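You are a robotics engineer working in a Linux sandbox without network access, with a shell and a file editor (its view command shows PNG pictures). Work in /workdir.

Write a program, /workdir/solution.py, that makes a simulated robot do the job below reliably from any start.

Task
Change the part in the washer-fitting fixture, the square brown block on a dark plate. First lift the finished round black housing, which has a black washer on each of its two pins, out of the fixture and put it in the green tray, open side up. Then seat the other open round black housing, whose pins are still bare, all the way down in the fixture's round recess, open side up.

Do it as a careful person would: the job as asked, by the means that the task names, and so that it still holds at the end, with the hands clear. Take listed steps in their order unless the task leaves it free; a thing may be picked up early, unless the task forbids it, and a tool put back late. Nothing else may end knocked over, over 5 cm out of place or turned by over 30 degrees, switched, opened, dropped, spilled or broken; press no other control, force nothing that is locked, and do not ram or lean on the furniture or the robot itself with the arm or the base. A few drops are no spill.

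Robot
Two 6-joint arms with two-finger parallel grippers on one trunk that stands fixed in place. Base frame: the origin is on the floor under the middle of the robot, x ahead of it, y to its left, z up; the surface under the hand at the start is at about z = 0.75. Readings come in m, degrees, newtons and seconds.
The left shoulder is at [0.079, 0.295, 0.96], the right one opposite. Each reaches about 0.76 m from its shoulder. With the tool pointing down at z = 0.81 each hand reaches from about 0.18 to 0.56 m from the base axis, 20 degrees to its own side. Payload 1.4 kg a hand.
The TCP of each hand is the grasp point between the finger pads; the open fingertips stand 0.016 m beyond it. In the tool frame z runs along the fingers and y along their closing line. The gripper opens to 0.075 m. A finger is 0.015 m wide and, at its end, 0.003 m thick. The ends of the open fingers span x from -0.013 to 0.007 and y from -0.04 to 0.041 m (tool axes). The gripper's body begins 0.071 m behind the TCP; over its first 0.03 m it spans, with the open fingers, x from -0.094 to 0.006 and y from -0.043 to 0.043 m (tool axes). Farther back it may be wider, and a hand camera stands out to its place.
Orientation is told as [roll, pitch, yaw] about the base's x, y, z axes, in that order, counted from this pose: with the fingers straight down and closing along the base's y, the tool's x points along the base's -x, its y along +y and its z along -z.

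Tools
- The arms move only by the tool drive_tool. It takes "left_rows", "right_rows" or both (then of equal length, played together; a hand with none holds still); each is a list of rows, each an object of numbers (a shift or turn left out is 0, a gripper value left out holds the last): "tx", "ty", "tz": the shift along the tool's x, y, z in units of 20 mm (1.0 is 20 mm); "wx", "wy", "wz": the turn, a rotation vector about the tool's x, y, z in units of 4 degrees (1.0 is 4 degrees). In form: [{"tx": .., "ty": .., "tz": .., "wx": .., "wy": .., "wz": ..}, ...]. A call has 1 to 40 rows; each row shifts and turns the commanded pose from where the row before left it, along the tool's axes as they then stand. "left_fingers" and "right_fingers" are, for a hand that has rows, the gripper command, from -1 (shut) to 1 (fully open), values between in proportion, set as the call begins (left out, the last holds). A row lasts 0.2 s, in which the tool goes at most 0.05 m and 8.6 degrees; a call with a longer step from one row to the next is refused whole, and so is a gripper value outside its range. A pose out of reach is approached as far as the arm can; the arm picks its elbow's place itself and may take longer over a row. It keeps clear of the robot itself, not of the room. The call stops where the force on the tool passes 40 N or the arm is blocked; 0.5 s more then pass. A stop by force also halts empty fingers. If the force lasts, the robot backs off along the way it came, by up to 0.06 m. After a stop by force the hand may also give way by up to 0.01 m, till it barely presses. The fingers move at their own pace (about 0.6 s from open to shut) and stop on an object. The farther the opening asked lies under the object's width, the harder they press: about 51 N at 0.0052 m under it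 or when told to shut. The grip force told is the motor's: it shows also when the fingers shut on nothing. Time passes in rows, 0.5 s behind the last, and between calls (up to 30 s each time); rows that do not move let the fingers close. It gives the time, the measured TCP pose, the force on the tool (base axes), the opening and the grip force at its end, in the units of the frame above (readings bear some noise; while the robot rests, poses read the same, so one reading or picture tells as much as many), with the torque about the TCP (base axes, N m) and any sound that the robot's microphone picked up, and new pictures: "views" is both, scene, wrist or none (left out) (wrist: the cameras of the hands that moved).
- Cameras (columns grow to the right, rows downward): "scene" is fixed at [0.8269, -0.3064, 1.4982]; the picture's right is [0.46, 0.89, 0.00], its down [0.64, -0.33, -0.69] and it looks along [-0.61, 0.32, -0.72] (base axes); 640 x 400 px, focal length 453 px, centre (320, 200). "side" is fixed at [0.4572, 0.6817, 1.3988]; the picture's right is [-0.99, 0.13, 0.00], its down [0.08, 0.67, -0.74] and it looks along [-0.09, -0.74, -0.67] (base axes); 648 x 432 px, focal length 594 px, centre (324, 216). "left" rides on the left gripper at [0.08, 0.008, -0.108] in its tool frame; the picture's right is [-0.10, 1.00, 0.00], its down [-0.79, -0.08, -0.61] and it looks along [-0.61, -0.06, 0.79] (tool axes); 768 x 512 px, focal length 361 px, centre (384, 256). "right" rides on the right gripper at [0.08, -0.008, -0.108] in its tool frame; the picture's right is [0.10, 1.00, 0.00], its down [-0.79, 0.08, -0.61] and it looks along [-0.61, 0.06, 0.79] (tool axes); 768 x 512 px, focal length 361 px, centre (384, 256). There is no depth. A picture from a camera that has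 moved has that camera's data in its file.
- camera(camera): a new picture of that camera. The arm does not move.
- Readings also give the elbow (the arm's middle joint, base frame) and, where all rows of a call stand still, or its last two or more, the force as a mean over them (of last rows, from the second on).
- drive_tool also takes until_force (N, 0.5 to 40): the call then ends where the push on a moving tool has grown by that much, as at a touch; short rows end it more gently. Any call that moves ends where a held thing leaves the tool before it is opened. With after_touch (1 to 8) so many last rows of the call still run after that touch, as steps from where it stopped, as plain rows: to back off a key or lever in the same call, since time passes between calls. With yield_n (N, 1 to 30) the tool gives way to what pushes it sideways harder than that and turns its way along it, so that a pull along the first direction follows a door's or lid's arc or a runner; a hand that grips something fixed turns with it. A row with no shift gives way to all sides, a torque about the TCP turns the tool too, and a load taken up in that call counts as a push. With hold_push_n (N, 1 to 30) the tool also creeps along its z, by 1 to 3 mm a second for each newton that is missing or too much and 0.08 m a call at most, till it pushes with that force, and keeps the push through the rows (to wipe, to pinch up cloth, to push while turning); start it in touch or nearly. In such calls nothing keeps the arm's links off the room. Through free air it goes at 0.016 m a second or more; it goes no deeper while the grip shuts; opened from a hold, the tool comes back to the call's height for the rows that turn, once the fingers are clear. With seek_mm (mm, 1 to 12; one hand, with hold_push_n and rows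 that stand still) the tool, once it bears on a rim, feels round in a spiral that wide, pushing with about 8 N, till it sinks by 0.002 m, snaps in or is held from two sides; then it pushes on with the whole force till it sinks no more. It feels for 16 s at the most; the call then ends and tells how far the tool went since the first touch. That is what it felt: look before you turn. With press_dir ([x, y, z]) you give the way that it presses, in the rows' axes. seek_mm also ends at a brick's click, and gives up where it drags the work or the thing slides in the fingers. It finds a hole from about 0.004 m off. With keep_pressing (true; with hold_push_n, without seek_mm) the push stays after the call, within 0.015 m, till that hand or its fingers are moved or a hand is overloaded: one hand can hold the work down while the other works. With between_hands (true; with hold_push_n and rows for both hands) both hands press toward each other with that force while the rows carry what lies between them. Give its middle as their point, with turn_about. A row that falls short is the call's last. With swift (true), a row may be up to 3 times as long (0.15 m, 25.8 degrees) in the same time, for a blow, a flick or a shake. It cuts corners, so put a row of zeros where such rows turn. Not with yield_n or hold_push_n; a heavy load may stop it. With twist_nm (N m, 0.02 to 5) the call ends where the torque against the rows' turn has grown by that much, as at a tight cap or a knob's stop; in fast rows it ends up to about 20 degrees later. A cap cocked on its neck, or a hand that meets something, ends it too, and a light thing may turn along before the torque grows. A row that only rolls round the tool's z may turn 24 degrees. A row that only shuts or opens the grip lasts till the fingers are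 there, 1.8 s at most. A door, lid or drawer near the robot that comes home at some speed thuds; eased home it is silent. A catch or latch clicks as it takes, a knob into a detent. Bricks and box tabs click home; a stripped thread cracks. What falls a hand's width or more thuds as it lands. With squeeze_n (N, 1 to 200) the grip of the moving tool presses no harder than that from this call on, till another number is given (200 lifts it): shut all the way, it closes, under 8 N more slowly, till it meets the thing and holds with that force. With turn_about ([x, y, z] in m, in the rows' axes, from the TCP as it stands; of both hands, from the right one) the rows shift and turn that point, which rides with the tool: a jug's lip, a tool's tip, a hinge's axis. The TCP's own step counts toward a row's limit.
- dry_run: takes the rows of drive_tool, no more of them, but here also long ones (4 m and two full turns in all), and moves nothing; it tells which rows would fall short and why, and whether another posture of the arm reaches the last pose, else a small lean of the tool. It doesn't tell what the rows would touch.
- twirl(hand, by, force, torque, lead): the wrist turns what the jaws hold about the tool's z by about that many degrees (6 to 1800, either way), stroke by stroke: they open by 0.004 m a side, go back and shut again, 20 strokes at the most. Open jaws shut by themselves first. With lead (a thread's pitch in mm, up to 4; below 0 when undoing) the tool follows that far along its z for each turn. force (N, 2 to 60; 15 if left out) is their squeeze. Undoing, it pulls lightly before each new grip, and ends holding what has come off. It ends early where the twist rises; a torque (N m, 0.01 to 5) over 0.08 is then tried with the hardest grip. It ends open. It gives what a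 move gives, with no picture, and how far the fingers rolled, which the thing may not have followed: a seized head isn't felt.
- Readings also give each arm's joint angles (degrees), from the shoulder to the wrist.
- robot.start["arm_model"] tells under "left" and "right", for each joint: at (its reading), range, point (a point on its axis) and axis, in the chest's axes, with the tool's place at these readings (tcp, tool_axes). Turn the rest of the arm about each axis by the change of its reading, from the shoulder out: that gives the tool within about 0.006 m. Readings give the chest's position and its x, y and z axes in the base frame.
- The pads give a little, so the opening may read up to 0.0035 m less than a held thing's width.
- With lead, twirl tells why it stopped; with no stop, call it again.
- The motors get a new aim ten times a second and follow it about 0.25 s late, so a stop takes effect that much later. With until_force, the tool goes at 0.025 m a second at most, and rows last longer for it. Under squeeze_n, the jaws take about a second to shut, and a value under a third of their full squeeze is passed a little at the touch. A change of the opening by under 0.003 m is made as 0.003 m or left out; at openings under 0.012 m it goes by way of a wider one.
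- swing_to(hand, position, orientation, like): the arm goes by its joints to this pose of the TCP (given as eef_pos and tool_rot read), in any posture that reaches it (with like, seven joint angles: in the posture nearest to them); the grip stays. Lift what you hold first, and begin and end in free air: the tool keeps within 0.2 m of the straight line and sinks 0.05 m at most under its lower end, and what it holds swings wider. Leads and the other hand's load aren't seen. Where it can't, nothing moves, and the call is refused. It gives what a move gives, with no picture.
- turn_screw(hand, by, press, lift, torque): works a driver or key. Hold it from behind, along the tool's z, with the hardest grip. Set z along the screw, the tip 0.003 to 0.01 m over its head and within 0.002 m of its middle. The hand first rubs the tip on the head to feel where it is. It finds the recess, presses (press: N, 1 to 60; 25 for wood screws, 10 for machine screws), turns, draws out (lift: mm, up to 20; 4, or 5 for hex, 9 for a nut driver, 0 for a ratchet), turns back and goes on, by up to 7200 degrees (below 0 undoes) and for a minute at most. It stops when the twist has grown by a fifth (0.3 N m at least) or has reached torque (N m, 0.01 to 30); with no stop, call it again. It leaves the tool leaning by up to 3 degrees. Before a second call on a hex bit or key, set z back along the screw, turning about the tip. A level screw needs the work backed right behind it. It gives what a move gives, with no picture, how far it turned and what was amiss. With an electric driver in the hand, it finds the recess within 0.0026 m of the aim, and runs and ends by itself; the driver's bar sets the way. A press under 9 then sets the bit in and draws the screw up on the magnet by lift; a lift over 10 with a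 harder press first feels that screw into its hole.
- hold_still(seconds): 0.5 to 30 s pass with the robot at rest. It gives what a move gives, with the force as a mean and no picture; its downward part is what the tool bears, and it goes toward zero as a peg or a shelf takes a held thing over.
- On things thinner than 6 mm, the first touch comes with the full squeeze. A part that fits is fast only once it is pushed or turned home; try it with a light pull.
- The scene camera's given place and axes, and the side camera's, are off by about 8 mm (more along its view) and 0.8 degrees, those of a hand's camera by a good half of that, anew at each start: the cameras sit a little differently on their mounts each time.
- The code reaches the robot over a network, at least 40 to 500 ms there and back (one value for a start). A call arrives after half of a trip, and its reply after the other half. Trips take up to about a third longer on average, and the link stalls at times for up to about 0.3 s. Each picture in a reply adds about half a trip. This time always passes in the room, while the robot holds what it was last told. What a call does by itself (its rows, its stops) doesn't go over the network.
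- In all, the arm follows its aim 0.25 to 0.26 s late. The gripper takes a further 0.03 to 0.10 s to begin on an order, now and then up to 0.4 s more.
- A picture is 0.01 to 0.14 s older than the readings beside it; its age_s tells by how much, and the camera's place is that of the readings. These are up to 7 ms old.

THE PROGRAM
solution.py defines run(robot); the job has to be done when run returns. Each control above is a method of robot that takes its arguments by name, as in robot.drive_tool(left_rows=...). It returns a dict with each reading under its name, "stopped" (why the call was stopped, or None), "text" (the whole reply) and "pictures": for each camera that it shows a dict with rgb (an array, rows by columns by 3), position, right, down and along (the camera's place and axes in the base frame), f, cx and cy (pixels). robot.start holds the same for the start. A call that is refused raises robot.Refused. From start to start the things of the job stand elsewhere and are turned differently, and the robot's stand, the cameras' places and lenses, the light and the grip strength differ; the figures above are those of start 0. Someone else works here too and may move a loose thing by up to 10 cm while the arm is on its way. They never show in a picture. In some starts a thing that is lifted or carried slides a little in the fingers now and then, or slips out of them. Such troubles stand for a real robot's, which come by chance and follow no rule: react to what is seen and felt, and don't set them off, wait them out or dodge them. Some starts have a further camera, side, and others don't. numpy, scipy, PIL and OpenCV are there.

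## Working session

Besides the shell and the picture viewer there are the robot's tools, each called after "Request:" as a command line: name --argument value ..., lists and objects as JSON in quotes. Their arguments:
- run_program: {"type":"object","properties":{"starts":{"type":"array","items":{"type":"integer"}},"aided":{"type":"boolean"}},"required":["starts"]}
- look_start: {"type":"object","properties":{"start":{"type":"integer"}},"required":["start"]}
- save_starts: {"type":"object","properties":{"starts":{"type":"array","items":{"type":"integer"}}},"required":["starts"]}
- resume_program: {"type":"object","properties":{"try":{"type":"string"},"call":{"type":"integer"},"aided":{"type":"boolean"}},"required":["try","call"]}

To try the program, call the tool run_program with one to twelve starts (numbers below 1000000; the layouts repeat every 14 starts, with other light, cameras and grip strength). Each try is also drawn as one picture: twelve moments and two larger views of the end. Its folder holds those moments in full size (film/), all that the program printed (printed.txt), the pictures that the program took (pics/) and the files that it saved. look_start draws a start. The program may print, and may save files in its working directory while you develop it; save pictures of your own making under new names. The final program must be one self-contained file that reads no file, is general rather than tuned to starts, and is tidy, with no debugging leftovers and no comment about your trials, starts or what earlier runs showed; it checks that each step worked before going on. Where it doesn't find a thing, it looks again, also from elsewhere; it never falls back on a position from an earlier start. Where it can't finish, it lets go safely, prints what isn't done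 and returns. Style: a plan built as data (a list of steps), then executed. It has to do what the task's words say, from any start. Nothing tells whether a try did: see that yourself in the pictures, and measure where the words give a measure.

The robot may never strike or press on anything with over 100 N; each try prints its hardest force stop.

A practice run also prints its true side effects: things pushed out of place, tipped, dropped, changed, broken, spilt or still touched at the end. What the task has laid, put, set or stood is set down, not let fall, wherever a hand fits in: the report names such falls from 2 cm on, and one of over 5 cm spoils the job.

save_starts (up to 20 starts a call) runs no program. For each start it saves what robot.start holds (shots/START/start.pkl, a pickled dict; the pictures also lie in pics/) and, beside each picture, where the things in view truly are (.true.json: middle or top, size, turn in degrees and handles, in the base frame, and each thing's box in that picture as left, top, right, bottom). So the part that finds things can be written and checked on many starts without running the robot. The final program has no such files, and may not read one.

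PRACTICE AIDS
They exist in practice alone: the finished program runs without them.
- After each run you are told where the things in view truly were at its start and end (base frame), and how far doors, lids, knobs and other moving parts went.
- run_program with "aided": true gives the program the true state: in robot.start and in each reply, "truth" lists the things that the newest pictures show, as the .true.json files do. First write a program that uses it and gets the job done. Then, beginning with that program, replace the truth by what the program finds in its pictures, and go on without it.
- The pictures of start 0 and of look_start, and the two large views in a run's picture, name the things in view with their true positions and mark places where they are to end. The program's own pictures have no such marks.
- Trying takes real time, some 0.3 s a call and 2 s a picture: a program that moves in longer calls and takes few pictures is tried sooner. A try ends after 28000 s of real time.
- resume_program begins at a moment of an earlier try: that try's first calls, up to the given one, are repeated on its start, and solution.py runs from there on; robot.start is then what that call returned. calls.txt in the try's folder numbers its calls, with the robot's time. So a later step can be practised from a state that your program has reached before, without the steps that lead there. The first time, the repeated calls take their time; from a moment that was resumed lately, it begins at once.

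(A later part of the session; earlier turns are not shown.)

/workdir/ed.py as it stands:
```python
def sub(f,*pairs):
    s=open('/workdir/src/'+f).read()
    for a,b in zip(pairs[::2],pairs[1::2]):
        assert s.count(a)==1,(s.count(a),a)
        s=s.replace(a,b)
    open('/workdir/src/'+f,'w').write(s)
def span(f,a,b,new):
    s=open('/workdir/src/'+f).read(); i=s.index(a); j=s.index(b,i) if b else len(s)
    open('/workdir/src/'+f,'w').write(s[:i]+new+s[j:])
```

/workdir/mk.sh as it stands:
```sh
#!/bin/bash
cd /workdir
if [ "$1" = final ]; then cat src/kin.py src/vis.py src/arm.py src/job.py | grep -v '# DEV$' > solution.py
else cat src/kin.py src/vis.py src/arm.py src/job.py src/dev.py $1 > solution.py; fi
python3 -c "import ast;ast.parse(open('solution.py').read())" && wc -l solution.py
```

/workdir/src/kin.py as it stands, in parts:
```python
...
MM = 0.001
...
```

```bash
cd /workdir && cat src/job.py
```

```text
# ---------------------------------------------------------------- finding the things

SURVEY_SPOTS = [(0.35, 0.25), (0.45, 0.05), (0.5, 0.3), (0.3, 0.42)]  # for the left hand, mirrored for the right


class Thing:
    def __init__(self, name, model, colour, rests_at=BENCH):
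        self.name, self.model, self.colour = name, model, colour
        self.rests_at = rests_at  # its height, for as long as it is known to stand level
        self.pose = None

    def is_found(self):
        return self.pose is not None

    def at_rest(self):
        return Pose(np.r_[self.pose.p[:2], self.rests_at], rot(self.pose.yaw() * UP)) if self.rests_at else self.pose


class Cell:
    """The robot and what it knows of the things on the bench."""

    def __init__(self, robot):
        self.robot = robot
        readings = dict(robot.start)
        self.arms = [Arm(robot, side, readings) for side in ("left", "right")]
        self.finished = Thing("finished housing", HOUSING, is_dark, BENCH + FIXTURE.SEAT)
        self.bare = Thing("bare housing", HOUSING, is_dark, BENCH)
        self.fixture = Thing("fixture", FIXTURE, is_dark)
        self.tray = Thing("green tray", TRAY, is_green)

    def make_way_for(self, arm):
        for other in self.arms:
            if other is not arm:
                other.park()

    def hands_are_clear(self):
        return all(arm.is_parked() for arm in self.arms)

    def pictures(self):
        """New pictures from ever more viewpoints."""
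        for name in ("scene", "side"):
            if name in self.robot.start["pictures"]:
                yield Picture(self.robot.camera(camera=name)["pictures"][name])
        for arm in self.arms:
            yield arm.picture()
        if any(arm.holds() for arm in self.arms):
            return
        for x, y in SURVEY_SPOTS:
            for arm, sign in zip(self.arms, (1, -1)):
                self.make_way_for(arm)
                arm.look_at(np.array([x, sign * y, BENCH]), 0.22)
                yield arm.picture()

    def find(self, thing):
        if not any(self.find_in(picture, thing) for picture in self.pictures()):
            raise Trouble(f"the {thing.name} isn't to be seen")

    def find_in(self, picture, thing):
        last = thing.pose or Pose([0.45, 0, BENCH])
        spots = sorted((Pose(spot, rot(last.yaw() * UP)) for spot in picture.spots(thing.colour)),
                       key=lambda spot: distance(spot, last))
        for spot in spots:
            if thing.model is HOUSING:
                score, pose = picture.fit_housing(spot.shifted(12 * MM * UP), doubt(20, 15, 3 if thing.rests_at else 8, 0))
            else:
                score, pose = picture.fit(thing.model.edges, spot, doubt(20, 8, 2, 30))
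            if score > GOOD_FIT:
                pose = picture.at_height(pose, thing.rests_at or BENCH)
                dbg('find', thing.name, '%.2f' % score, pose.p / MM, 'tilt %.1f' % (pose.tilt() / DEG))  # DEV
                if thing.model is not HOUSING or self.is_that_housing(picture, pose, thing):
                    thing.pose = pose
                    return True
        return False

    def is_that_housing(self, picture, pose, housing):
        """The finished housing is the one first seen in the fixture; from then on each is followed."""
        other = self.bare if housing is self.finished else self.finished
        if other.is_found():
            return distance(pose, other.pose) > (distance(pose, housing.pose) if housing.is_found() else 0.11)
        picture = picture.without(pose(HOUSING.hull))
        guesses = [pose @ Pose(-FIXTURE.SEAT * UP, rot(turn * DEG * UP)) for turn in range(0, 360, 30)]
        score, fixture = best_of(picture.fit(FIXTURE.edges, each, doubt(2, 4, 1, 12), 0.4) for each in guesses)
        dbg('fixture under it %.2f' % score, fixture.p / MM, 'yaw %.1f' % (fixture.yaw() / DEG))  # DEV
        if score > GOOD_FIT:
            self.fixture.pose = fixture
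        return score > GOOD_FIT


# ---------------------------------------------------------------- moving a housing

WALL_SPOTS = {-45.5: 0, 94: 3, -130: 20}  # bearings between the ribs and lugs: how much less liked
PITCHES = {-12: 0, -20: 3, -4: 4, -28: 12, 6: 14}
WALL_LEAN = 24 * DEG
FOOT_RADIUS = 39 * MM
ASTRIDE = 21 * MM  # the opening with which the fingers pass over the wall
CLEARANCE = 17 * MM  # of a carried housing over its holder


def wall_grip(bearing, way_round, pitch):
    """The tool in the housing's frame, its fingers astride the flaring wall."""
    bearing -= 5 * way_round  # the fingers are wider to one side
    lean = rot(heading((bearing + 90) * DEG) * WALL_LEAN)
    return Pose(58 * MM * heading(bearing * DEG) + 34 * MM * UP,
                lean @ tool_axes((bearing + 90 * way_round) * DEG, pitch * DEG))


class Transfer:
    """Takes one housing to one holder, steering by what the hand's camera shows."""

    def __init__(self, cell, housing, holder):
        self.cell, self.housing, self.holder = cell, housing, holder
        self.arm = None
        self.holder_is_measured = False
        self.grip = None  # the tool in the housing's frame
        self.end_yaw = None
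        self.taken_from = None

    def actions(self):
        return [self.choose_grip, self.reach, self.take, self.lift, self.carry, self.lower, self.let_go]

    def see_housing(self, spread):
        score, pose = self.arm.picture().fit_housing(self.housing.pose, spread)
        dbg('see', self.housing.name, '%.2f' % score, (pose.p - self.housing.pose.p) / MM, 'z %.1f tilt %.1f' % (pose.p[2] / MM - 750, pose.tilt() / DEG), show_grip(pose.inverse() @ self.arm.pose()), true_of(self))  # DEV
        note(self.arm, 'h', pose, score)  # DEV
        if score > GOOD_FIT:
            self.housing.pose = pose
        return score > GOOD_FIT

    def see_holder(self, guess, spread):
        picture = self.arm.picture().without(self.housing.pose(HOUSING.hull))
        score, pose = picture.fit(self.holder.model.edges, guess, spread, least_seen=0.2)
        dbg('see', self.holder.name, '%.2f' % score, (pose.p - guess.p) / MM, 'tilt %.1f' % (pose.tilt() / DEG), 'REL', rot(pose.yaw() * UP) @ (pose.inverse() @ self.housing.pose).p / MM, '%.1f' % ((pose.inverse() @ self.housing.pose).tilt() / DEG), true_of(self))  # DEV
        note(self.arm, self.holder.name[0], pose, score)  # DEV
        note(self.arm, 'guess', guess, spread)  # DEV
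        if score > GOOD_FIT:
            self.holder.pose = pose
        return score > GOOD_FIT

    def learn_from(self, thing):
        if thing.rests_at:
            thing.pose = self.arm.learn_from(thing.pose, thing.rests_at)

    def look_closely(self, thing, see):
        for _ in range(3):
            self.cell.make_way_for(self.arm)
            self.arm.look_at(np.r_[thing.pose.p[:2], BENCH + 15 * MM])
            if see():
                return self.learn_from(thing)
            self.cell.find(thing)
        raise Trouble(f"the {thing.name} can't be made out from close by")

    def measure_holder(self):
        ends = self.housing.pose, self.holder.pose
        self.arm = min(self.cell.arms, key=lambda arm: max(distance(arm.parking, end) for end in ends))
        self.look_closely(self.holder, lambda: self.see_holder(self.holder.at_rest(), doubt(20, 12, 4, 5)))
        self.holder_is_measured = True

    def in_holder(self):
        """The housing's pose, counted from its seat in the holder."""
        return (self.holder.pose.inverse() @ self.housing.pose).shifted(-self.holder.model.SEAT * UP)

    def tool_for(self, height):
        """The tool's pose that holds the housing level at a height over its seat."""
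        turn = rot((self.end_yaw - self.holder.pose.yaw()) * UP)
        return self.holder.pose @ Pose((self.holder.model.SEAT + height) * UP, turn) @ self.grip

    def is_done(self):
        """Looks at the housing from close by: does it sit flat in its holder?"""
        housing, holder = self.housing, self.holder
        self.look_closely(housing, lambda: self.see_housing(doubt(20, 15, 4 if housing.rests_at else 10, 0)))
        under = Pose(housing.pose.p - holder.model.SEAT * UP, holder.pose.R)
        if distance(under, holder.pose) > 0.12 or not self.see_holder(under, doubt(8, 6, 3, 4)):
            return False
        off = self.in_holder()
        return np.hypot(*off.p[:2]) < holder.model.PLAY and off.p[2] < 2 * holder.model.AIM and off.tilt() < 3 * DEG

    def choose_grip(self):
        """Picks the spot on the wall, and the housing's final turn, that leave the joints the most room."""
        arm, begin, end = self.arm, self.housing.pose, self.holder.pose
        twists = np.arange(-120, 121, 10)
        yaws = begin.yaw() + arm.bearing(end.p) - arm.bearing(begin.p) + twists * DEG
        choices = []
        for bearing, way_round, pitch in itertools.product(WALL_SPOTS, (1, -1), PITCHES):
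            grip = wall_grip(bearing, way_round, pitch)
            tools = [begin @ grip] + [Pose(end.p, rot(yaw * UP)) @ grip for yaw in yaws]
            rooms = np.minimum(arm.room(tools), arm.room([each.shifted(80 * MM * UP) for each in tools])) / DEG
            rooms = np.minimum(rooms[0], rooms[1:])
            off_corner = np.cos(2 * (yaws + bearing * DEG - end.yaw())) ** 2  # the camera needs a corner in view
            costs = (WALL_SPOTS[bearing] + PITCHES[pitch] + 0.1 * np.abs(twists) + 12 * off_corner
                     + 60 * np.exp(-rooms / 6))
            choices.append((costs.min(), rooms[costs.argmin()], yaws[costs.argmin()], grip))
        _, room, self.end_yaw, self.grip = min(choices, key=lambda choice: choice[0])
        dbg('GRIP', show_grip(self.grip), 'room %.0f twist %.0f' % (room, (self.end_yaw - yaws[12]) / DEG))  # DEV
        if room < 0:
            raise Trouble(f"the {self.housing.name} is out of reach")

    def follow_housing(self, spread):
        before = self.housing.pose
        if not self.see_housing(spread) or distance(before, self.housing.pose) > 3 * spread[0]:
            raise Trouble(f"the {self.housing.name} is no longer where it was")

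    def steer_to(self, tool, tolerance):
        """Brings the hand to a pose in the housing's frame, within a tolerance along the tool's axes."""
        for _ in range(3):
            self.arm.settle(self.housing.pose @ tool, 2 * MM)
            self.follow_housing(doubt(5, 4, 2, 0))
            if np.all(np.abs(self.arm.pose().inverse()(self.housing.pose(tool.p))) < MM * np.array(tolerance)):
                return
        raise Trouble(f"the fingers don't get astride the wall of the {self.housing.name}")

    def reach(self):
        short = self.grip @ Pose([0, 0, -30 * MM])
        self.arm.move((self.housing.pose @ short).shifted(35 * MM * UP), 25 * MM, ASTRIDE)
        self.follow_housing(doubt(14, 8, 4, 0))
        self.learn_from(self.housing)
        self.steer_to(short, (5, 3, 6))
        self.housing.rests_at, self.taken_from = None, self.housing.pose @ self.grip
        self.steer_to(self.grip, (6, 3.5, 3))

    def take(self):
        self.arm.set_fingers(0)
        if not self.arm.holds():
            raise Trouble(f"the fingers missed the wall of the {self.housing.name}")

    def check_hold(self):
        """Measures anew how the housing lies in the fingers, as it may slide."""
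        self.housing.pose = self.arm.pose() @ self.grip.inverse()
        if not (self.arm.holds() and (self.see_housing(doubt(2, 2, 2, 0)) or self.see_housing(doubt(6, 10, 10, 0)))):
            raise Trouble(f"the {self.housing.name} has slipped")
        self.grip = self.housing.pose.inverse() @ self.arm.pose()

    def carrying_height(self):
        return BENCH + self.holder.model.TOP + CLEARANCE

    def lift(self):
        rise = max(self.carrying_height() - self.housing.pose.p[2], CLEARANCE)
        self.arm.settle(self.arm.pose().shifted(rise * UP), 4 * MM)
        self.check_hold()

    def carry(self):
        over = Pose(np.r_[self.holder.pose.p[:2], self.carrying_height()], rot(self.end_yaw * UP))
        self.arm.move(over @ self.grip, 18 * MM)

    def measure(self, sideways):
        self.check_hold()
        return self.see_holder(self.holder.at_rest(), doubt(sideways, 2.5, 0.7, 0.3 * sideways))

    def line_up(self):
        """Brings the housing's foot just over the holder's opening."""
        model = self.holder.model
        height = model.TOP - model.SEAT + 4 * MM
        for look in range(5):
            if not self.measure(3 if look else 12):
                return False
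            off = self.in_holder()
            if look and np.hypot(*off.p[:2]) < model.AIM and off.p[2] < height + 5 * MM:
                break
            self.arm.settle(self.tool_for(height), model.AIM)
        return True

    def sink(self):
        """Lets the housing down until its foot stands on the seat."""
        for _ in range(4):
            self.arm.move(self.tool_for(max(-2 * MM, self.in_holder().p[2] - 28 * MM)), 4 * MM)
            if not self.measure(3):
                return False
            off = self.in_holder()
            if np.hypot(*off.p[:2]) > self.holder.model.PLAY or off.tilt() > 6 * DEG:
                return False
            if off.p[2] - FOOT_RADIUS * off.tilt() < 1.5 * MM:
                return True
        return False

    def lower(self):
        for _ in range(4):
            lined_up = self.line_up()
            if lined_up and self.sink():
                return
            self.arm.settle(self.arm.pose().shifted((self.carrying_height() - self.housing.pose.p[2]) * UP), 5 * MM)
            if not lined_up:
                self.cell.find(self.holder)
                self.carry()
        raise Trouble(f"the {self.housing.name} doesn't go down into the {self.holder.name}")

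    def let_go(self):
        self.arm.relax()
        self.arm.set_fingers(17 * MM)
        self.taken_from = None
        self.arm.move(self.arm.pose() @ Pose([0, 0, -35 * MM]))

    def recover(self):
        """Frees the hand; a housing that it still holds is set down where it was taken."""
        if self.taken_from is None:
            return
        arm = self.arm
        if arm.holds():
            if distance(arm.pose(), self.taken_from) > 10 * MM:
                for tool in (arm.pose(), self.taken_from):
                    arm.settle(Pose(np.r_[tool.p[:2], self.carrying_height() + self.grip.p[2]], tool.R), 4 * MM)
            arm.settle(self.taken_from, 3 * MM)
        self.housing.pose = arm.pose() @ self.grip.inverse()
        self.let_go()


# ---------------------------------------------------------------- the plan

Step = namedtuple("Step", "goal is_done actions recover", defaults=[lambda: None])
ATTEMPTS = 6


def make_plan(cell):
    unload = Transfer(cell, cell.finished, cell.tray)
    load = Transfer(cell, cell.bare, cell.fixture)
    return [
        Step("find the finished housing in the fixture", cell.finished.is_found, [partial(cell.find, cell.finished)]),
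        Step("find the green tray", cell.tray.is_found, [partial(cell.find, cell.tray)]),
        Step("find the bare housing", cell.bare.is_found, [partial(cell.find, cell.bare)]),
        Step("look at the tray from close by", lambda: unload.holder_is_measured, [unload.measure_holder]),
        Step("put the finished housing in the green tray", unload.is_done, unload.actions(), unload.recover),
        Step("look at the empty fixture from close by", lambda: load.holder_is_measured, [load.measure_holder]),
        Step("seat the bare housing in the fixture", load.is_done, load.actions(), load.recover),
        Step("take the hands clear", cell.hands_are_clear, [arm.park for arm in cell.arms]),
    ]


def carry_out(step, robot):
    """Repeats a step's actions until its check passes, and tells whether it did."""
    for attempts_left in range(ATTEMPTS, -1, -1):
        try:
            if step.is_done():
                return True
            for action in step.actions if attempts_left else []:
                dbg('--', getattr(action, '__name__', 'find'))  # DEV
                action()
        except (Trouble, robot.Refused) as trouble:
            print(f"Trying to {step.goal}: {trouble}.")
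            dbg('TROUBLE', trouble)  # DEV
            with suppress(Trouble, robot.Refused):
                step.recover()
    return False


def run(robot):
    cell = Cell(robot)
    plan = make_plan(cell)
    for index, step in enumerate(plan):
        if not carry_out(step, robot):
            print("Not done: " + "; ".join(each.goal for each in plan[index:-1] or [step]) + ".")
            carry_out(plan[-1], robot)
            return
    print("The part is changed.")
```

```bash
cd /workdir && python3 - <<'E'
from ed import *
sub('job.py','-130: 20}','-126: 20}','CLEARANCE = 17 * MM','CLEARANCE = 21 * MM')
E
./mk.sh
```

```text
1022 solution.py
```

Request:
run_program --starts '[0,3,4,6,7,8,9,10]' --aided true

```text
start 0: the program ran to its end; ended at 118 s after 62 calls; force stops 0; side effects: none; picture: runs/011_start0/film.png
truly, at the start (base frame, m): fully fitted round housing middle [0.52, 0.069, 0.8], turned -90.0 degrees; pass tray top [0.347, -0.189, 0.754], turned 40.0 degrees; empty round housing middle [0.33, 0.255, 0.775], turned 21.0 degrees; brown nest top [0.52, 0.07, 0.775], turned -90.0 degrees; rubber washer middle [0.541, 0.099, 0.81], turned -90.0 degrees; pass tray middle [0.347, -0.189, 0.77], turned 40.0 degrees; rubber washer middle [0.541, 0.049, 0.81], turned -90.0 degrees; brown nest fixture middle [0.523, 0.066, 0.769], turned -90.0 degrees; tablet button middle [0.63, 0.342, 0.761], slid to -0.0 (shut 0.0, open 0.001); tablet middle [0.596, 0.446, 0.799], turned -9.0 degrees; housing cover middle [0.595, -0.14, 0.765], turned -90.0 degrees
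truly, at the end (base frame, m): fully fitted round housing middle [0.348, -0.187, 0.779], turned -38.0 degrees; pass tray top [0.347, -0.189, 0.754], turned 40.0 degrees; empty round housing middle [0.52, 0.068, 0.8], turned -16.0 degrees; brown nest top [0.52, 0.07, 0.775], turned -90.0 degrees; rubber washer middle [0.377, -0.183, 0.789], turned -38.0 degrees; rubber washer middle [0.337, -0.152, 0.789], turned -38.0 degrees; pass tray middle [0.347, -0.189, 0.77], turned 40.0 degrees; tablet middle [0.596, 0.446, 0.799], turned -9.0 degrees; housing cover middle [0.595, -0.14, 0.765], turned -90.0 degrees; tablet button middle [0.63, 0.342, 0.761], slid to -0.0 (shut 0.0, open 0.001); brown nest fixture middle [0.523, 0.066, 0.769], turned -90.0 degrees
truly, parts that move: tablet button slides from 0 (shut) to 1 (open) mm: -0 at the start, -0 to -0 on the way, -0 at the end; console power switch turns from 0 (shut) to 50 (open) degrees: 50 at the start, 50 to 50 on the way, 50 at the end
The part is changed.

start 3: the program ran to its end; ended at 121 s after 77 calls; force stops 0; side effects: none; picture: runs/011_start3/film.png
truly, at the start (base frame, m): fully fitted round housing middle [0.52, -0.031, 0.8], turned -90.0 degrees; pass tray top [0.356, -0.247, 0.754], turned 75.0 degrees; empty round housing middle [0.354, 0.228, 0.775], turned 88.0 degrees; brown nest top [0.52, -0.03, 0.775], turned -90.0 degrees; pass tray middle [0.356, -0.247, 0.77], turned 75.0 degrees; rubber washer middle [0.541, -0.051, 0.81], turned -90.0 degrees; rubber washer middle [0.541, -0.001, 0.81], turned -90.0 degrees; brown nest fixture middle [0.523, -0.034, 0.769], turned -90.0 degrees; housing cover middle [0.595, -0.24, 0.765], turned -90.0 degrees
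truly, at the end (base frame, m): fully fitted round housing middle [0.357, -0.247, 0.779], turned -20.0 degrees; pass tray top [0.356, -0.247, 0.754], turned 75.0 degrees; empty round housing middle [0.52, -0.031, 0.8], turned 178.0 degrees; brown nest top [0.52, -0.03, 0.775], turned -90.0 degrees; rubber washer middle [0.336, -0.217, 0.789], turned -20.0 degrees; rubber washer middle [0.383, -0.234, 0.789], turned -20.0 degrees; pass tray middle [0.356, -0.247, 0.77], turned 75.0 degrees; tablet middle [0.596, 0.346, 0.799], turned -9.0 degrees; housing cover middle [0.595, -0.24, 0.765], turned -90.0 degrees; tablet button middle [0.63, 0.242, 0.761], slid to -0.0 (shut 0.0, open 0.001); black box lid middle [0.66, 0.434, 0.806], turned to -0.0 degrees (shut 0.0, open 170.0); black accessory box middle [0.66, 0.433, 0.777], turned -99.0 degrees
truly, parts that move: tablet button slides from 0 (shut) to 1 (open) mm: -0 at the start, -0 to -0 on the way, -0 at the end; black box lid turns from 0 (shut) to 170 (open) degrees: -0 at the start, -0 to -0 on the way, -0 at the end; console power switch turns from 0 (shut) to 50 (open) degrees: 50 at the start, 50 to 50 on the way, 50 at the end; green button slides from 0 (shut) to 3 (open) mm: -0 at the start, -0 to -0 on the way, -0 at the end
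The part is changed.

start 4: the program ran to its end; ended at 110 s after 72 calls; force stops 0; side effects: none; picture: runs/011_start4/film.png
truly, at the start (base frame, m): fully fitted round housing middle [0.52, 0.019, 0.8], turned -90.0 degrees; pass tray top [0.325, -0.268, 0.754], turned 36.0 degrees; empty round housing middle [0.348, 0.244, 0.775], turned 122.0 degrees; brown nest top [0.52, 0.02, 0.775], turned -90.0 degrees; rubber washer middle [0.541, 0.049, 0.81], turned -90.0 degrees; rubber washer middle [0.541, -0.001, 0.81], turned -90.0 degrees; brown nest fixture middle [0.523, 0.016, 0.769], turned -90.0 degrees; pass tray middle [0.325, -0.268, 0.77], turned 36.0 degrees; housing cover middle [0.595, -0.19, 0.765], turned -90.0 degrees; tablet middle [0.596, 0.396, 0.799], turned -9.0 degrees
truly, at the end (base frame, m): fully fitted round housing middle [0.326, -0.267, 0.779], turned -38.0 degrees; pass tray top [0.325, -0.268, 0.754], turned 36.0 degrees; empty round housing middle [0.519, 0.019, 0.8], turned 112.0 degrees; brown nest top [0.52, 0.02, 0.775], turned -90.0 degrees; rubber washer middle [0.315, -0.233, 0.789], turned -38.0 degrees; rubber washer middle [0.356, -0.264, 0.789], turned -38.0 degrees; pass tray middle [0.325, -0.268, 0.77], turned 36.0 degrees; tablet middle [0.596, 0.396, 0.799], turned -9.0 degrees; housing cover middle [0.595, -0.19, 0.765], turned -90.0 degrees; black box lid middle [0.66, 0.484, 0.806], turned to -0.0 degrees (shut 0.0, open 170.0)
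truly, parts that move: black box lid turns from 0 (shut) to 170 (open) degrees: -0 at the start, -0 to -0 on the way, -0 at the end; tablet button slides from 0 (shut) to 1 (open) mm: -0 at the start, -0 to -0 on the way, -0 at the end; console power switch turns from 0 (shut) to 50 (open) degrees: 50 at the start, 50 to 50 on the way, 50 at the end; inspect button slides from 0 (shut) to 3 (open) mm: -0 at the start, -0 to -0 on the way, -0 at the end; green button slides from 0 (shut) to 3 (open) mm: -0 at the start, -0 to -0 on the way, -0 at the end
The part is changed.

start 6: the program ran to its end; ended at 133 s after 62 calls; force stops 0; side effects: none; picture: runs/011_start6/film.png
truly, at the start (base frame, m): fully fitted round housing middle [0.52, 0.019, 0.8], turned -90.0 degrees; pass tray top [0.364, -0.289, 0.754], turned -112.0 degrees; empty round housing middle [0.356, 0.314, 0.775], turned 0.0 degrees; brown nest top [0.52, 0.02, 0.775], turned -90.0 degrees; pass tray middle [0.364, -0.289, 0.77], turned -112.0 degrees; rubber washer middle [0.541, 0.049, 0.81], turned -90.0 degrees; rubber washer middle [0.541, -0.001, 0.81], turned -90.0 degrees; brown nest fixture middle [0.523, 0.016, 0.769], turned -90.0 degrees; housing cover middle [0.595, -0.19, 0.765], turned -90.0 degrees; tablet middle [0.596, 0.396, 0.799], turned -9.0 degrees; tablet button middle [0.63, 0.292, 0.761], slid to -0.0 (shut 0.0, open 0.001); green push-button switch middle [0.701, 0.326, 0.767], turned -23.0 degrees
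truly, at the end (base frame, m): fully fitted round housing middle [0.366, -0.289, 0.779], turned -24.0 degrees; pass tray top [0.364, -0.289, 0.754], turned -112.0 degrees; empty round housing middle [0.521, 0.021, 0.8], turned -86.0 degrees; brown nest top [0.521, 0.021, 0.775], turned -90.0 degrees; rubber washer middle [0.347, -0.258, 0.789], turned -24.0 degrees; rubber washer middle [0.393, -0.278, 0.789], turned -24.0 degrees; pass tray middle [0.364, -0.289, 0.77], turned -112.0 degrees; tablet middle [0.596, 0.396, 0.799], turned -9.0 degrees; housing cover middle [0.595, -0.19, 0.765], turned -90.0 degrees; tablet button middle [0.63, 0.292, 0.761], slid to -0.0 (shut 0.0, open 0.001); black accessory box middle [0.66, 0.483, 0.777], turned -99.0 degrees; brown nest fixture middle [0.523, 0.017, 0.769], turned -90.0 degrees
truly, parts that move: tablet button slides from 0 (shut) to 1 (open) mm: -0 at the start, -0 to -0 on the way, -0 at the end; black box lid turns from 0 (shut) to 170 (open) degrees: -0 at the start, -0 to -0 on the way, -0 at the end; console power switch turns from 0 (shut) to 50 (open) degrees: 50 at the start, 50 to 50 on the way, 50 at the end; inspect button slides from 0 (shut) to 3 (open) mm: -0 at the start, -0 to -0 on the way, -0 at the end; green button slides from 0 (shut) to 3 (open) mm: -0 at the start, -0 to -0 on the way, -0 at the end
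The part is changed.

start 7: the program ran to its end; ended at 148 s after 73 calls; force stops 0; side effects: none; picture: runs/011_start7/film.png
truly, at the start (base frame, m): fully fitted round housing middle [0.52, 0.019, 0.8], turned -90.0 degrees; pass tray top [0.318, -0.275, 0.754], turned -148.0 degrees; empty round housing middle [0.326, 0.286, 0.775], turned -88.0 degrees; brown nest top [0.52, 0.02, 0.775], turned -90.0 degrees; rubber washer middle [0.541, 0.049, 0.81], turned -90.0 degrees; pass tray middle [0.318, -0.275, 0.77], turned -148.0 degrees; rubber washer middle [0.541, -0.001, 0.81], turned -90.0 degrees; brown nest fixture middle [0.523, 0.016, 0.769], turned -90.0 degrees; housing cover middle [0.595, -0.19, 0.765], turned -90.0 degrees; tablet button middle [0.63, 0.292, 0.761], slid to -0.0 (shut 0.0, open 0.001); tablet middle [0.596, 0.396, 0.799], turned -9.0 degrees
truly, at the end (base frame, m): fully fitted round housing middle [0.317, -0.272, 0.779], turned -39.0 degrees; pass tray top [0.318, -0.275, 0.754], turned -148.0 degrees; empty round housing middle [0.521, 0.02, 0.8], turned -176.0 degrees; brown nest top [0.52, 0.02, 0.775], turned -90.0 degrees; rubber washer middle [0.347, -0.269, 0.789], turned -39.0 degrees; rubber washer middle [0.307, -0.237, 0.789], turned -39.0 degrees; pass tray middle [0.318, -0.275, 0.77], turned -148.0 degrees; tablet middle [0.596, 0.396, 0.799], turned -9.0 degrees; housing cover middle [0.595, -0.19, 0.765], turned -90.0 degrees; tablet button middle [0.63, 0.292, 0.761], slid to -0.0 (shut 0.0, open 0.001); black box lid middle [0.66, 0.484, 0.806], turned to -0.0 degrees (shut 0.0, open 170.0)
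truly, parts that move: tablet button slides from 0 (shut) to 1 (open) mm: -0 at the start, -0 to -0 on the way, -0 at the end; black box lid turns from 0 (shut) to 170 (open) degrees: -0 at the start, -0 to -0 on the way, -0 at the end; console power switch turns from 0 (shut) to 50 (open) degrees: 50 at the start, 50 to 50 on the way, 50 at the end; green button slides from 0 (shut) to 3 (open) mm: -0 at the start, -0 to -0 on the way, -0 at the end
Trying to seat the bare housing in the fixture: the bare housing is no longer where it was.
The part is changed.

start 8: the program ran to its end; ended at 128 s after 82 calls; force stops 0; side effects: none; picture: runs/011_start8/film.png
truly, at the start (base frame, m): fully fitted round housing middle [0.52, -0.031, 0.8], turned -90.0 degrees; pass tray top [0.334, -0.331, 0.754], turned 99.0 degrees; empty round housing middle [0.345, 0.208, 0.775], turned -155.0 degrees; brown nest top [0.52, -0.03, 0.775], turned -90.0 degrees; pass tray middle [0.334, -0.331, 0.77], turned 99.0 degrees; rubber washer middle [0.541, -0.051, 0.81], turned -90.0 degrees; housing cover middle [0.595, -0.24, 0.765], turned -90.0 degrees; brown nest fixture middle [0.523, -0.034, 0.769], turned -90.0 degrees; rubber washer middle [0.541, -0.001, 0.81], turned -90.0 degrees
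truly, at the end (base frame, m): fully fitted round housing middle [0.335, -0.331, 0.779], turned -8.0 degrees; pass tray top [0.334, -0.331, 0.754], turned 99.0 degrees; empty round housing middle [0.521, -0.03, 0.8], turned 136.0 degrees; brown nest top [0.52, -0.03, 0.775], turned -90.0 degrees; rubber washer middle [0.309, -0.307, 0.789], turned -8.0 degrees; rubber washer middle [0.359, -0.313, 0.789], turned -8.0 degrees; pass tray middle [0.334, -0.331, 0.77], turned 99.0 degrees; tablet middle [0.596, 0.346, 0.799], turned -9.0 degrees; housing cover middle [0.595, -0.24, 0.765], turned -90.0 degrees; brown nest fixture middle [0.523, -0.034, 0.769], turned -90.0 degrees; tablet button middle [0.63, 0.242, 0.761], slid to -0.0 (shut 0.0, open 0.001)
truly, parts that move: tablet button slides from 0 (shut) to 1 (open) mm: -0 at the start, -0 to -0 on the way, -0 at the end; black box lid turns from 0 (shut) to 170 (open) degrees: -0 at the start, -0 to -0 on the way, -0 at the end; green button slides from 0 (shut) to 3 (open) mm: -0 at the start, -0 to -0 on the way, -0 at the end; console power switch turns from 0 (shut) to 50 (open) degrees: 50 at the start, 50 to 50 on the way, 50 at the end; inspect button slides from 0 (shut) to 3 (open) mm: -0 at the start, -0 to -0 on the way, -0 at the end
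Trying to seat the bare housing in the fixture: the bare housing is no longer where it was.
The part is changed.

start 9: the program ran to its end; ended at 179 s after 123 calls; force stops 0; side effects: none; picture: runs/011_start9/film.png
truly, at the start (base frame, m): fully fitted round housing middle [0.57, 0.019, 0.8], turned -90.0 degrees; pass tray top [0.418, -0.224, 0.754], turned 155.0 degrees; empty round housing middle [0.437, 0.262, 0.775], turned -120.0 degrees; brown nest top [0.57, 0.02, 0.775], turned -90.0 degrees; pass tray middle [0.418, -0.224, 0.77], turned 155.0 degrees; rubber washer middle [0.591, -0.001, 0.81], turned -90.0 degrees; brown nest fixture middle [0.573, 0.016, 0.769], turned -90.0 degrees; rubber washer middle [0.591, 0.049, 0.81], turned -90.0 degrees; housing cover middle [0.645, -0.19, 0.765], turned -90.0 degrees
truly, at the end (base frame, m): fully fitted round housing middle [0.418, -0.224, 0.779], turned -23.0 degrees; pass tray top [0.418, -0.224, 0.754], turned 155.0 degrees; empty round housing middle [0.571, 0.02, 0.8], turned -171.0 degrees; brown nest top [0.57, 0.02, 0.775], turned -90.0 degrees; rubber washer middle [0.398, -0.193, 0.789], turned -23.0 degrees; rubber washer middle [0.445, -0.212, 0.789], turned -23.0 degrees; pass tray middle [0.418, -0.224, 0.77], turned 155.0 degrees; tablet middle [0.646, 0.396, 0.799], turned -9.0 degrees; housing cover middle [0.645, -0.19, 0.765], turned -90.0 degrees
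truly, parts that move: tablet button slides from 0 (shut) to 1 (open) mm: -0 at the start, -0 to -0 on the way, -0 at the end; green button slides from 0 (shut) to 3 (open) mm: -0 at the start, -0 to -0 on the way, -0 at the end; black box lid turns from 0 (shut) to 170 (open) degrees: -0 at the start, -0 to -0 on the way, -0 at the end
Trying to seat the bare housing in the fixture: the fingers don't get astride the wall of the bare housing.
Trying to seat the bare housing in the fixture: the fingers don't get astride the wall of the bare housing.
The part is changed.

start 10: the program ran to its end; ended at 205 s after 146 calls; force stops 0; side effects: none; picture: runs/011_start10/film.png
truly, at the start (base frame, m): fully fitted round housing middle [0.47, 0.069, 0.8], turned -90.0 degrees; pass tray top [0.351, -0.271, 0.754], turned 144.0 degrees; empty round housing middle [0.345, 0.288, 0.775], turned 140.0 degrees; brown nest top [0.47, 0.07, 0.775], turned -90.0 degrees; rubber washer middle [0.491, 0.099, 0.81], turned -90.0 degrees; rubber washer middle [0.491, 0.049, 0.81], turned -90.0 degrees; brown nest fixture middle [0.473, 0.066, 0.769], turned -90.0 degrees; pass tray middle [0.351, -0.271, 0.77], turned 144.0 degrees; housing cover middle [0.545, -0.14, 0.765], turned -90.0 degrees; tablet button middle [0.58, 0.342, 0.761], slid to -0.0 (shut 0.0, open 0.001); tablet middle [0.546, 0.446, 0.799], turned -9.0 degrees
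truly, at the end (base frame, m): fully fitted round housing middle [0.352, -0.272, 0.779], turned -31.0 degrees; pass tray top [0.351, -0.271, 0.754], turned 144.0 degrees; empty round housing middle [0.47, 0.069, 0.8], turned 171.0 degrees; brown nest top [0.471, 0.07, 0.775], turned -90.0 degrees; rubber washer middle [0.337, -0.239, 0.789], turned -31.0 degrees; rubber washer middle [0.381, -0.264, 0.789], turned -31.0 degrees; pass tray middle [0.351, -0.271, 0.77], turned 144.0 degrees; tablet middle [0.546, 0.446, 0.799], turned -9.0 degrees; tablet button middle [0.58, 0.342, 0.761], slid to -0.0 (shut 0.0, open 0.001); housing cover middle [0.545, -0.14, 0.765], turned -90.0 degrees; brown nest fixture middle [0.473, 0.067, 0.769], turned -90.0 degrees; black box lid middle [0.61, 0.535, 0.806], turned to -0.0 degrees (shut 0.0, open 170.0); green push-button switch middle [0.651, 0.376, 0.767], turned -23.0 degrees; black accessory box middle [0.61, 0.533, 0.777], turned -99.0 degrees; reject tray middle [0.56, -0.595, 0.77], turned -90.0 degrees
truly, parts that move: tablet button slides from 0 (shut) to 1 (open) mm: -0 at the start, -0 to -0 on the way, -0 at the end; black box lid turns from 0 (shut) to 170 (open) degrees: -0 at the start, -0 to -0 on the way, -0 at the end; console power switch turns from 0 (shut) to 50 (open) degrees: 50 at the start, 50 to 50 on the way, 50 at the end; clear button slides from 0 (shut) to 3 (open) mm: -0 at the start, -0 to -0 on the way, -0 at the end; green button slides from 0 (shut) to 3 (open) mm: -0 at the start, -0 to -0 on the way, -0 at the end
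Trying to put the finished housing in the green tray: the fingers don't get astride the wall of the finished housing.
Trying to put the finished housing in the green tray: the fingers don't get astride the wall of the finished housing.
Trying to put the finished housing in the green tray: the fingers don't get astride the wall of the finished housing.
Trying to seat the bare housing in the fixture: the bare housing is no longer where it was.
The part is changed.
```

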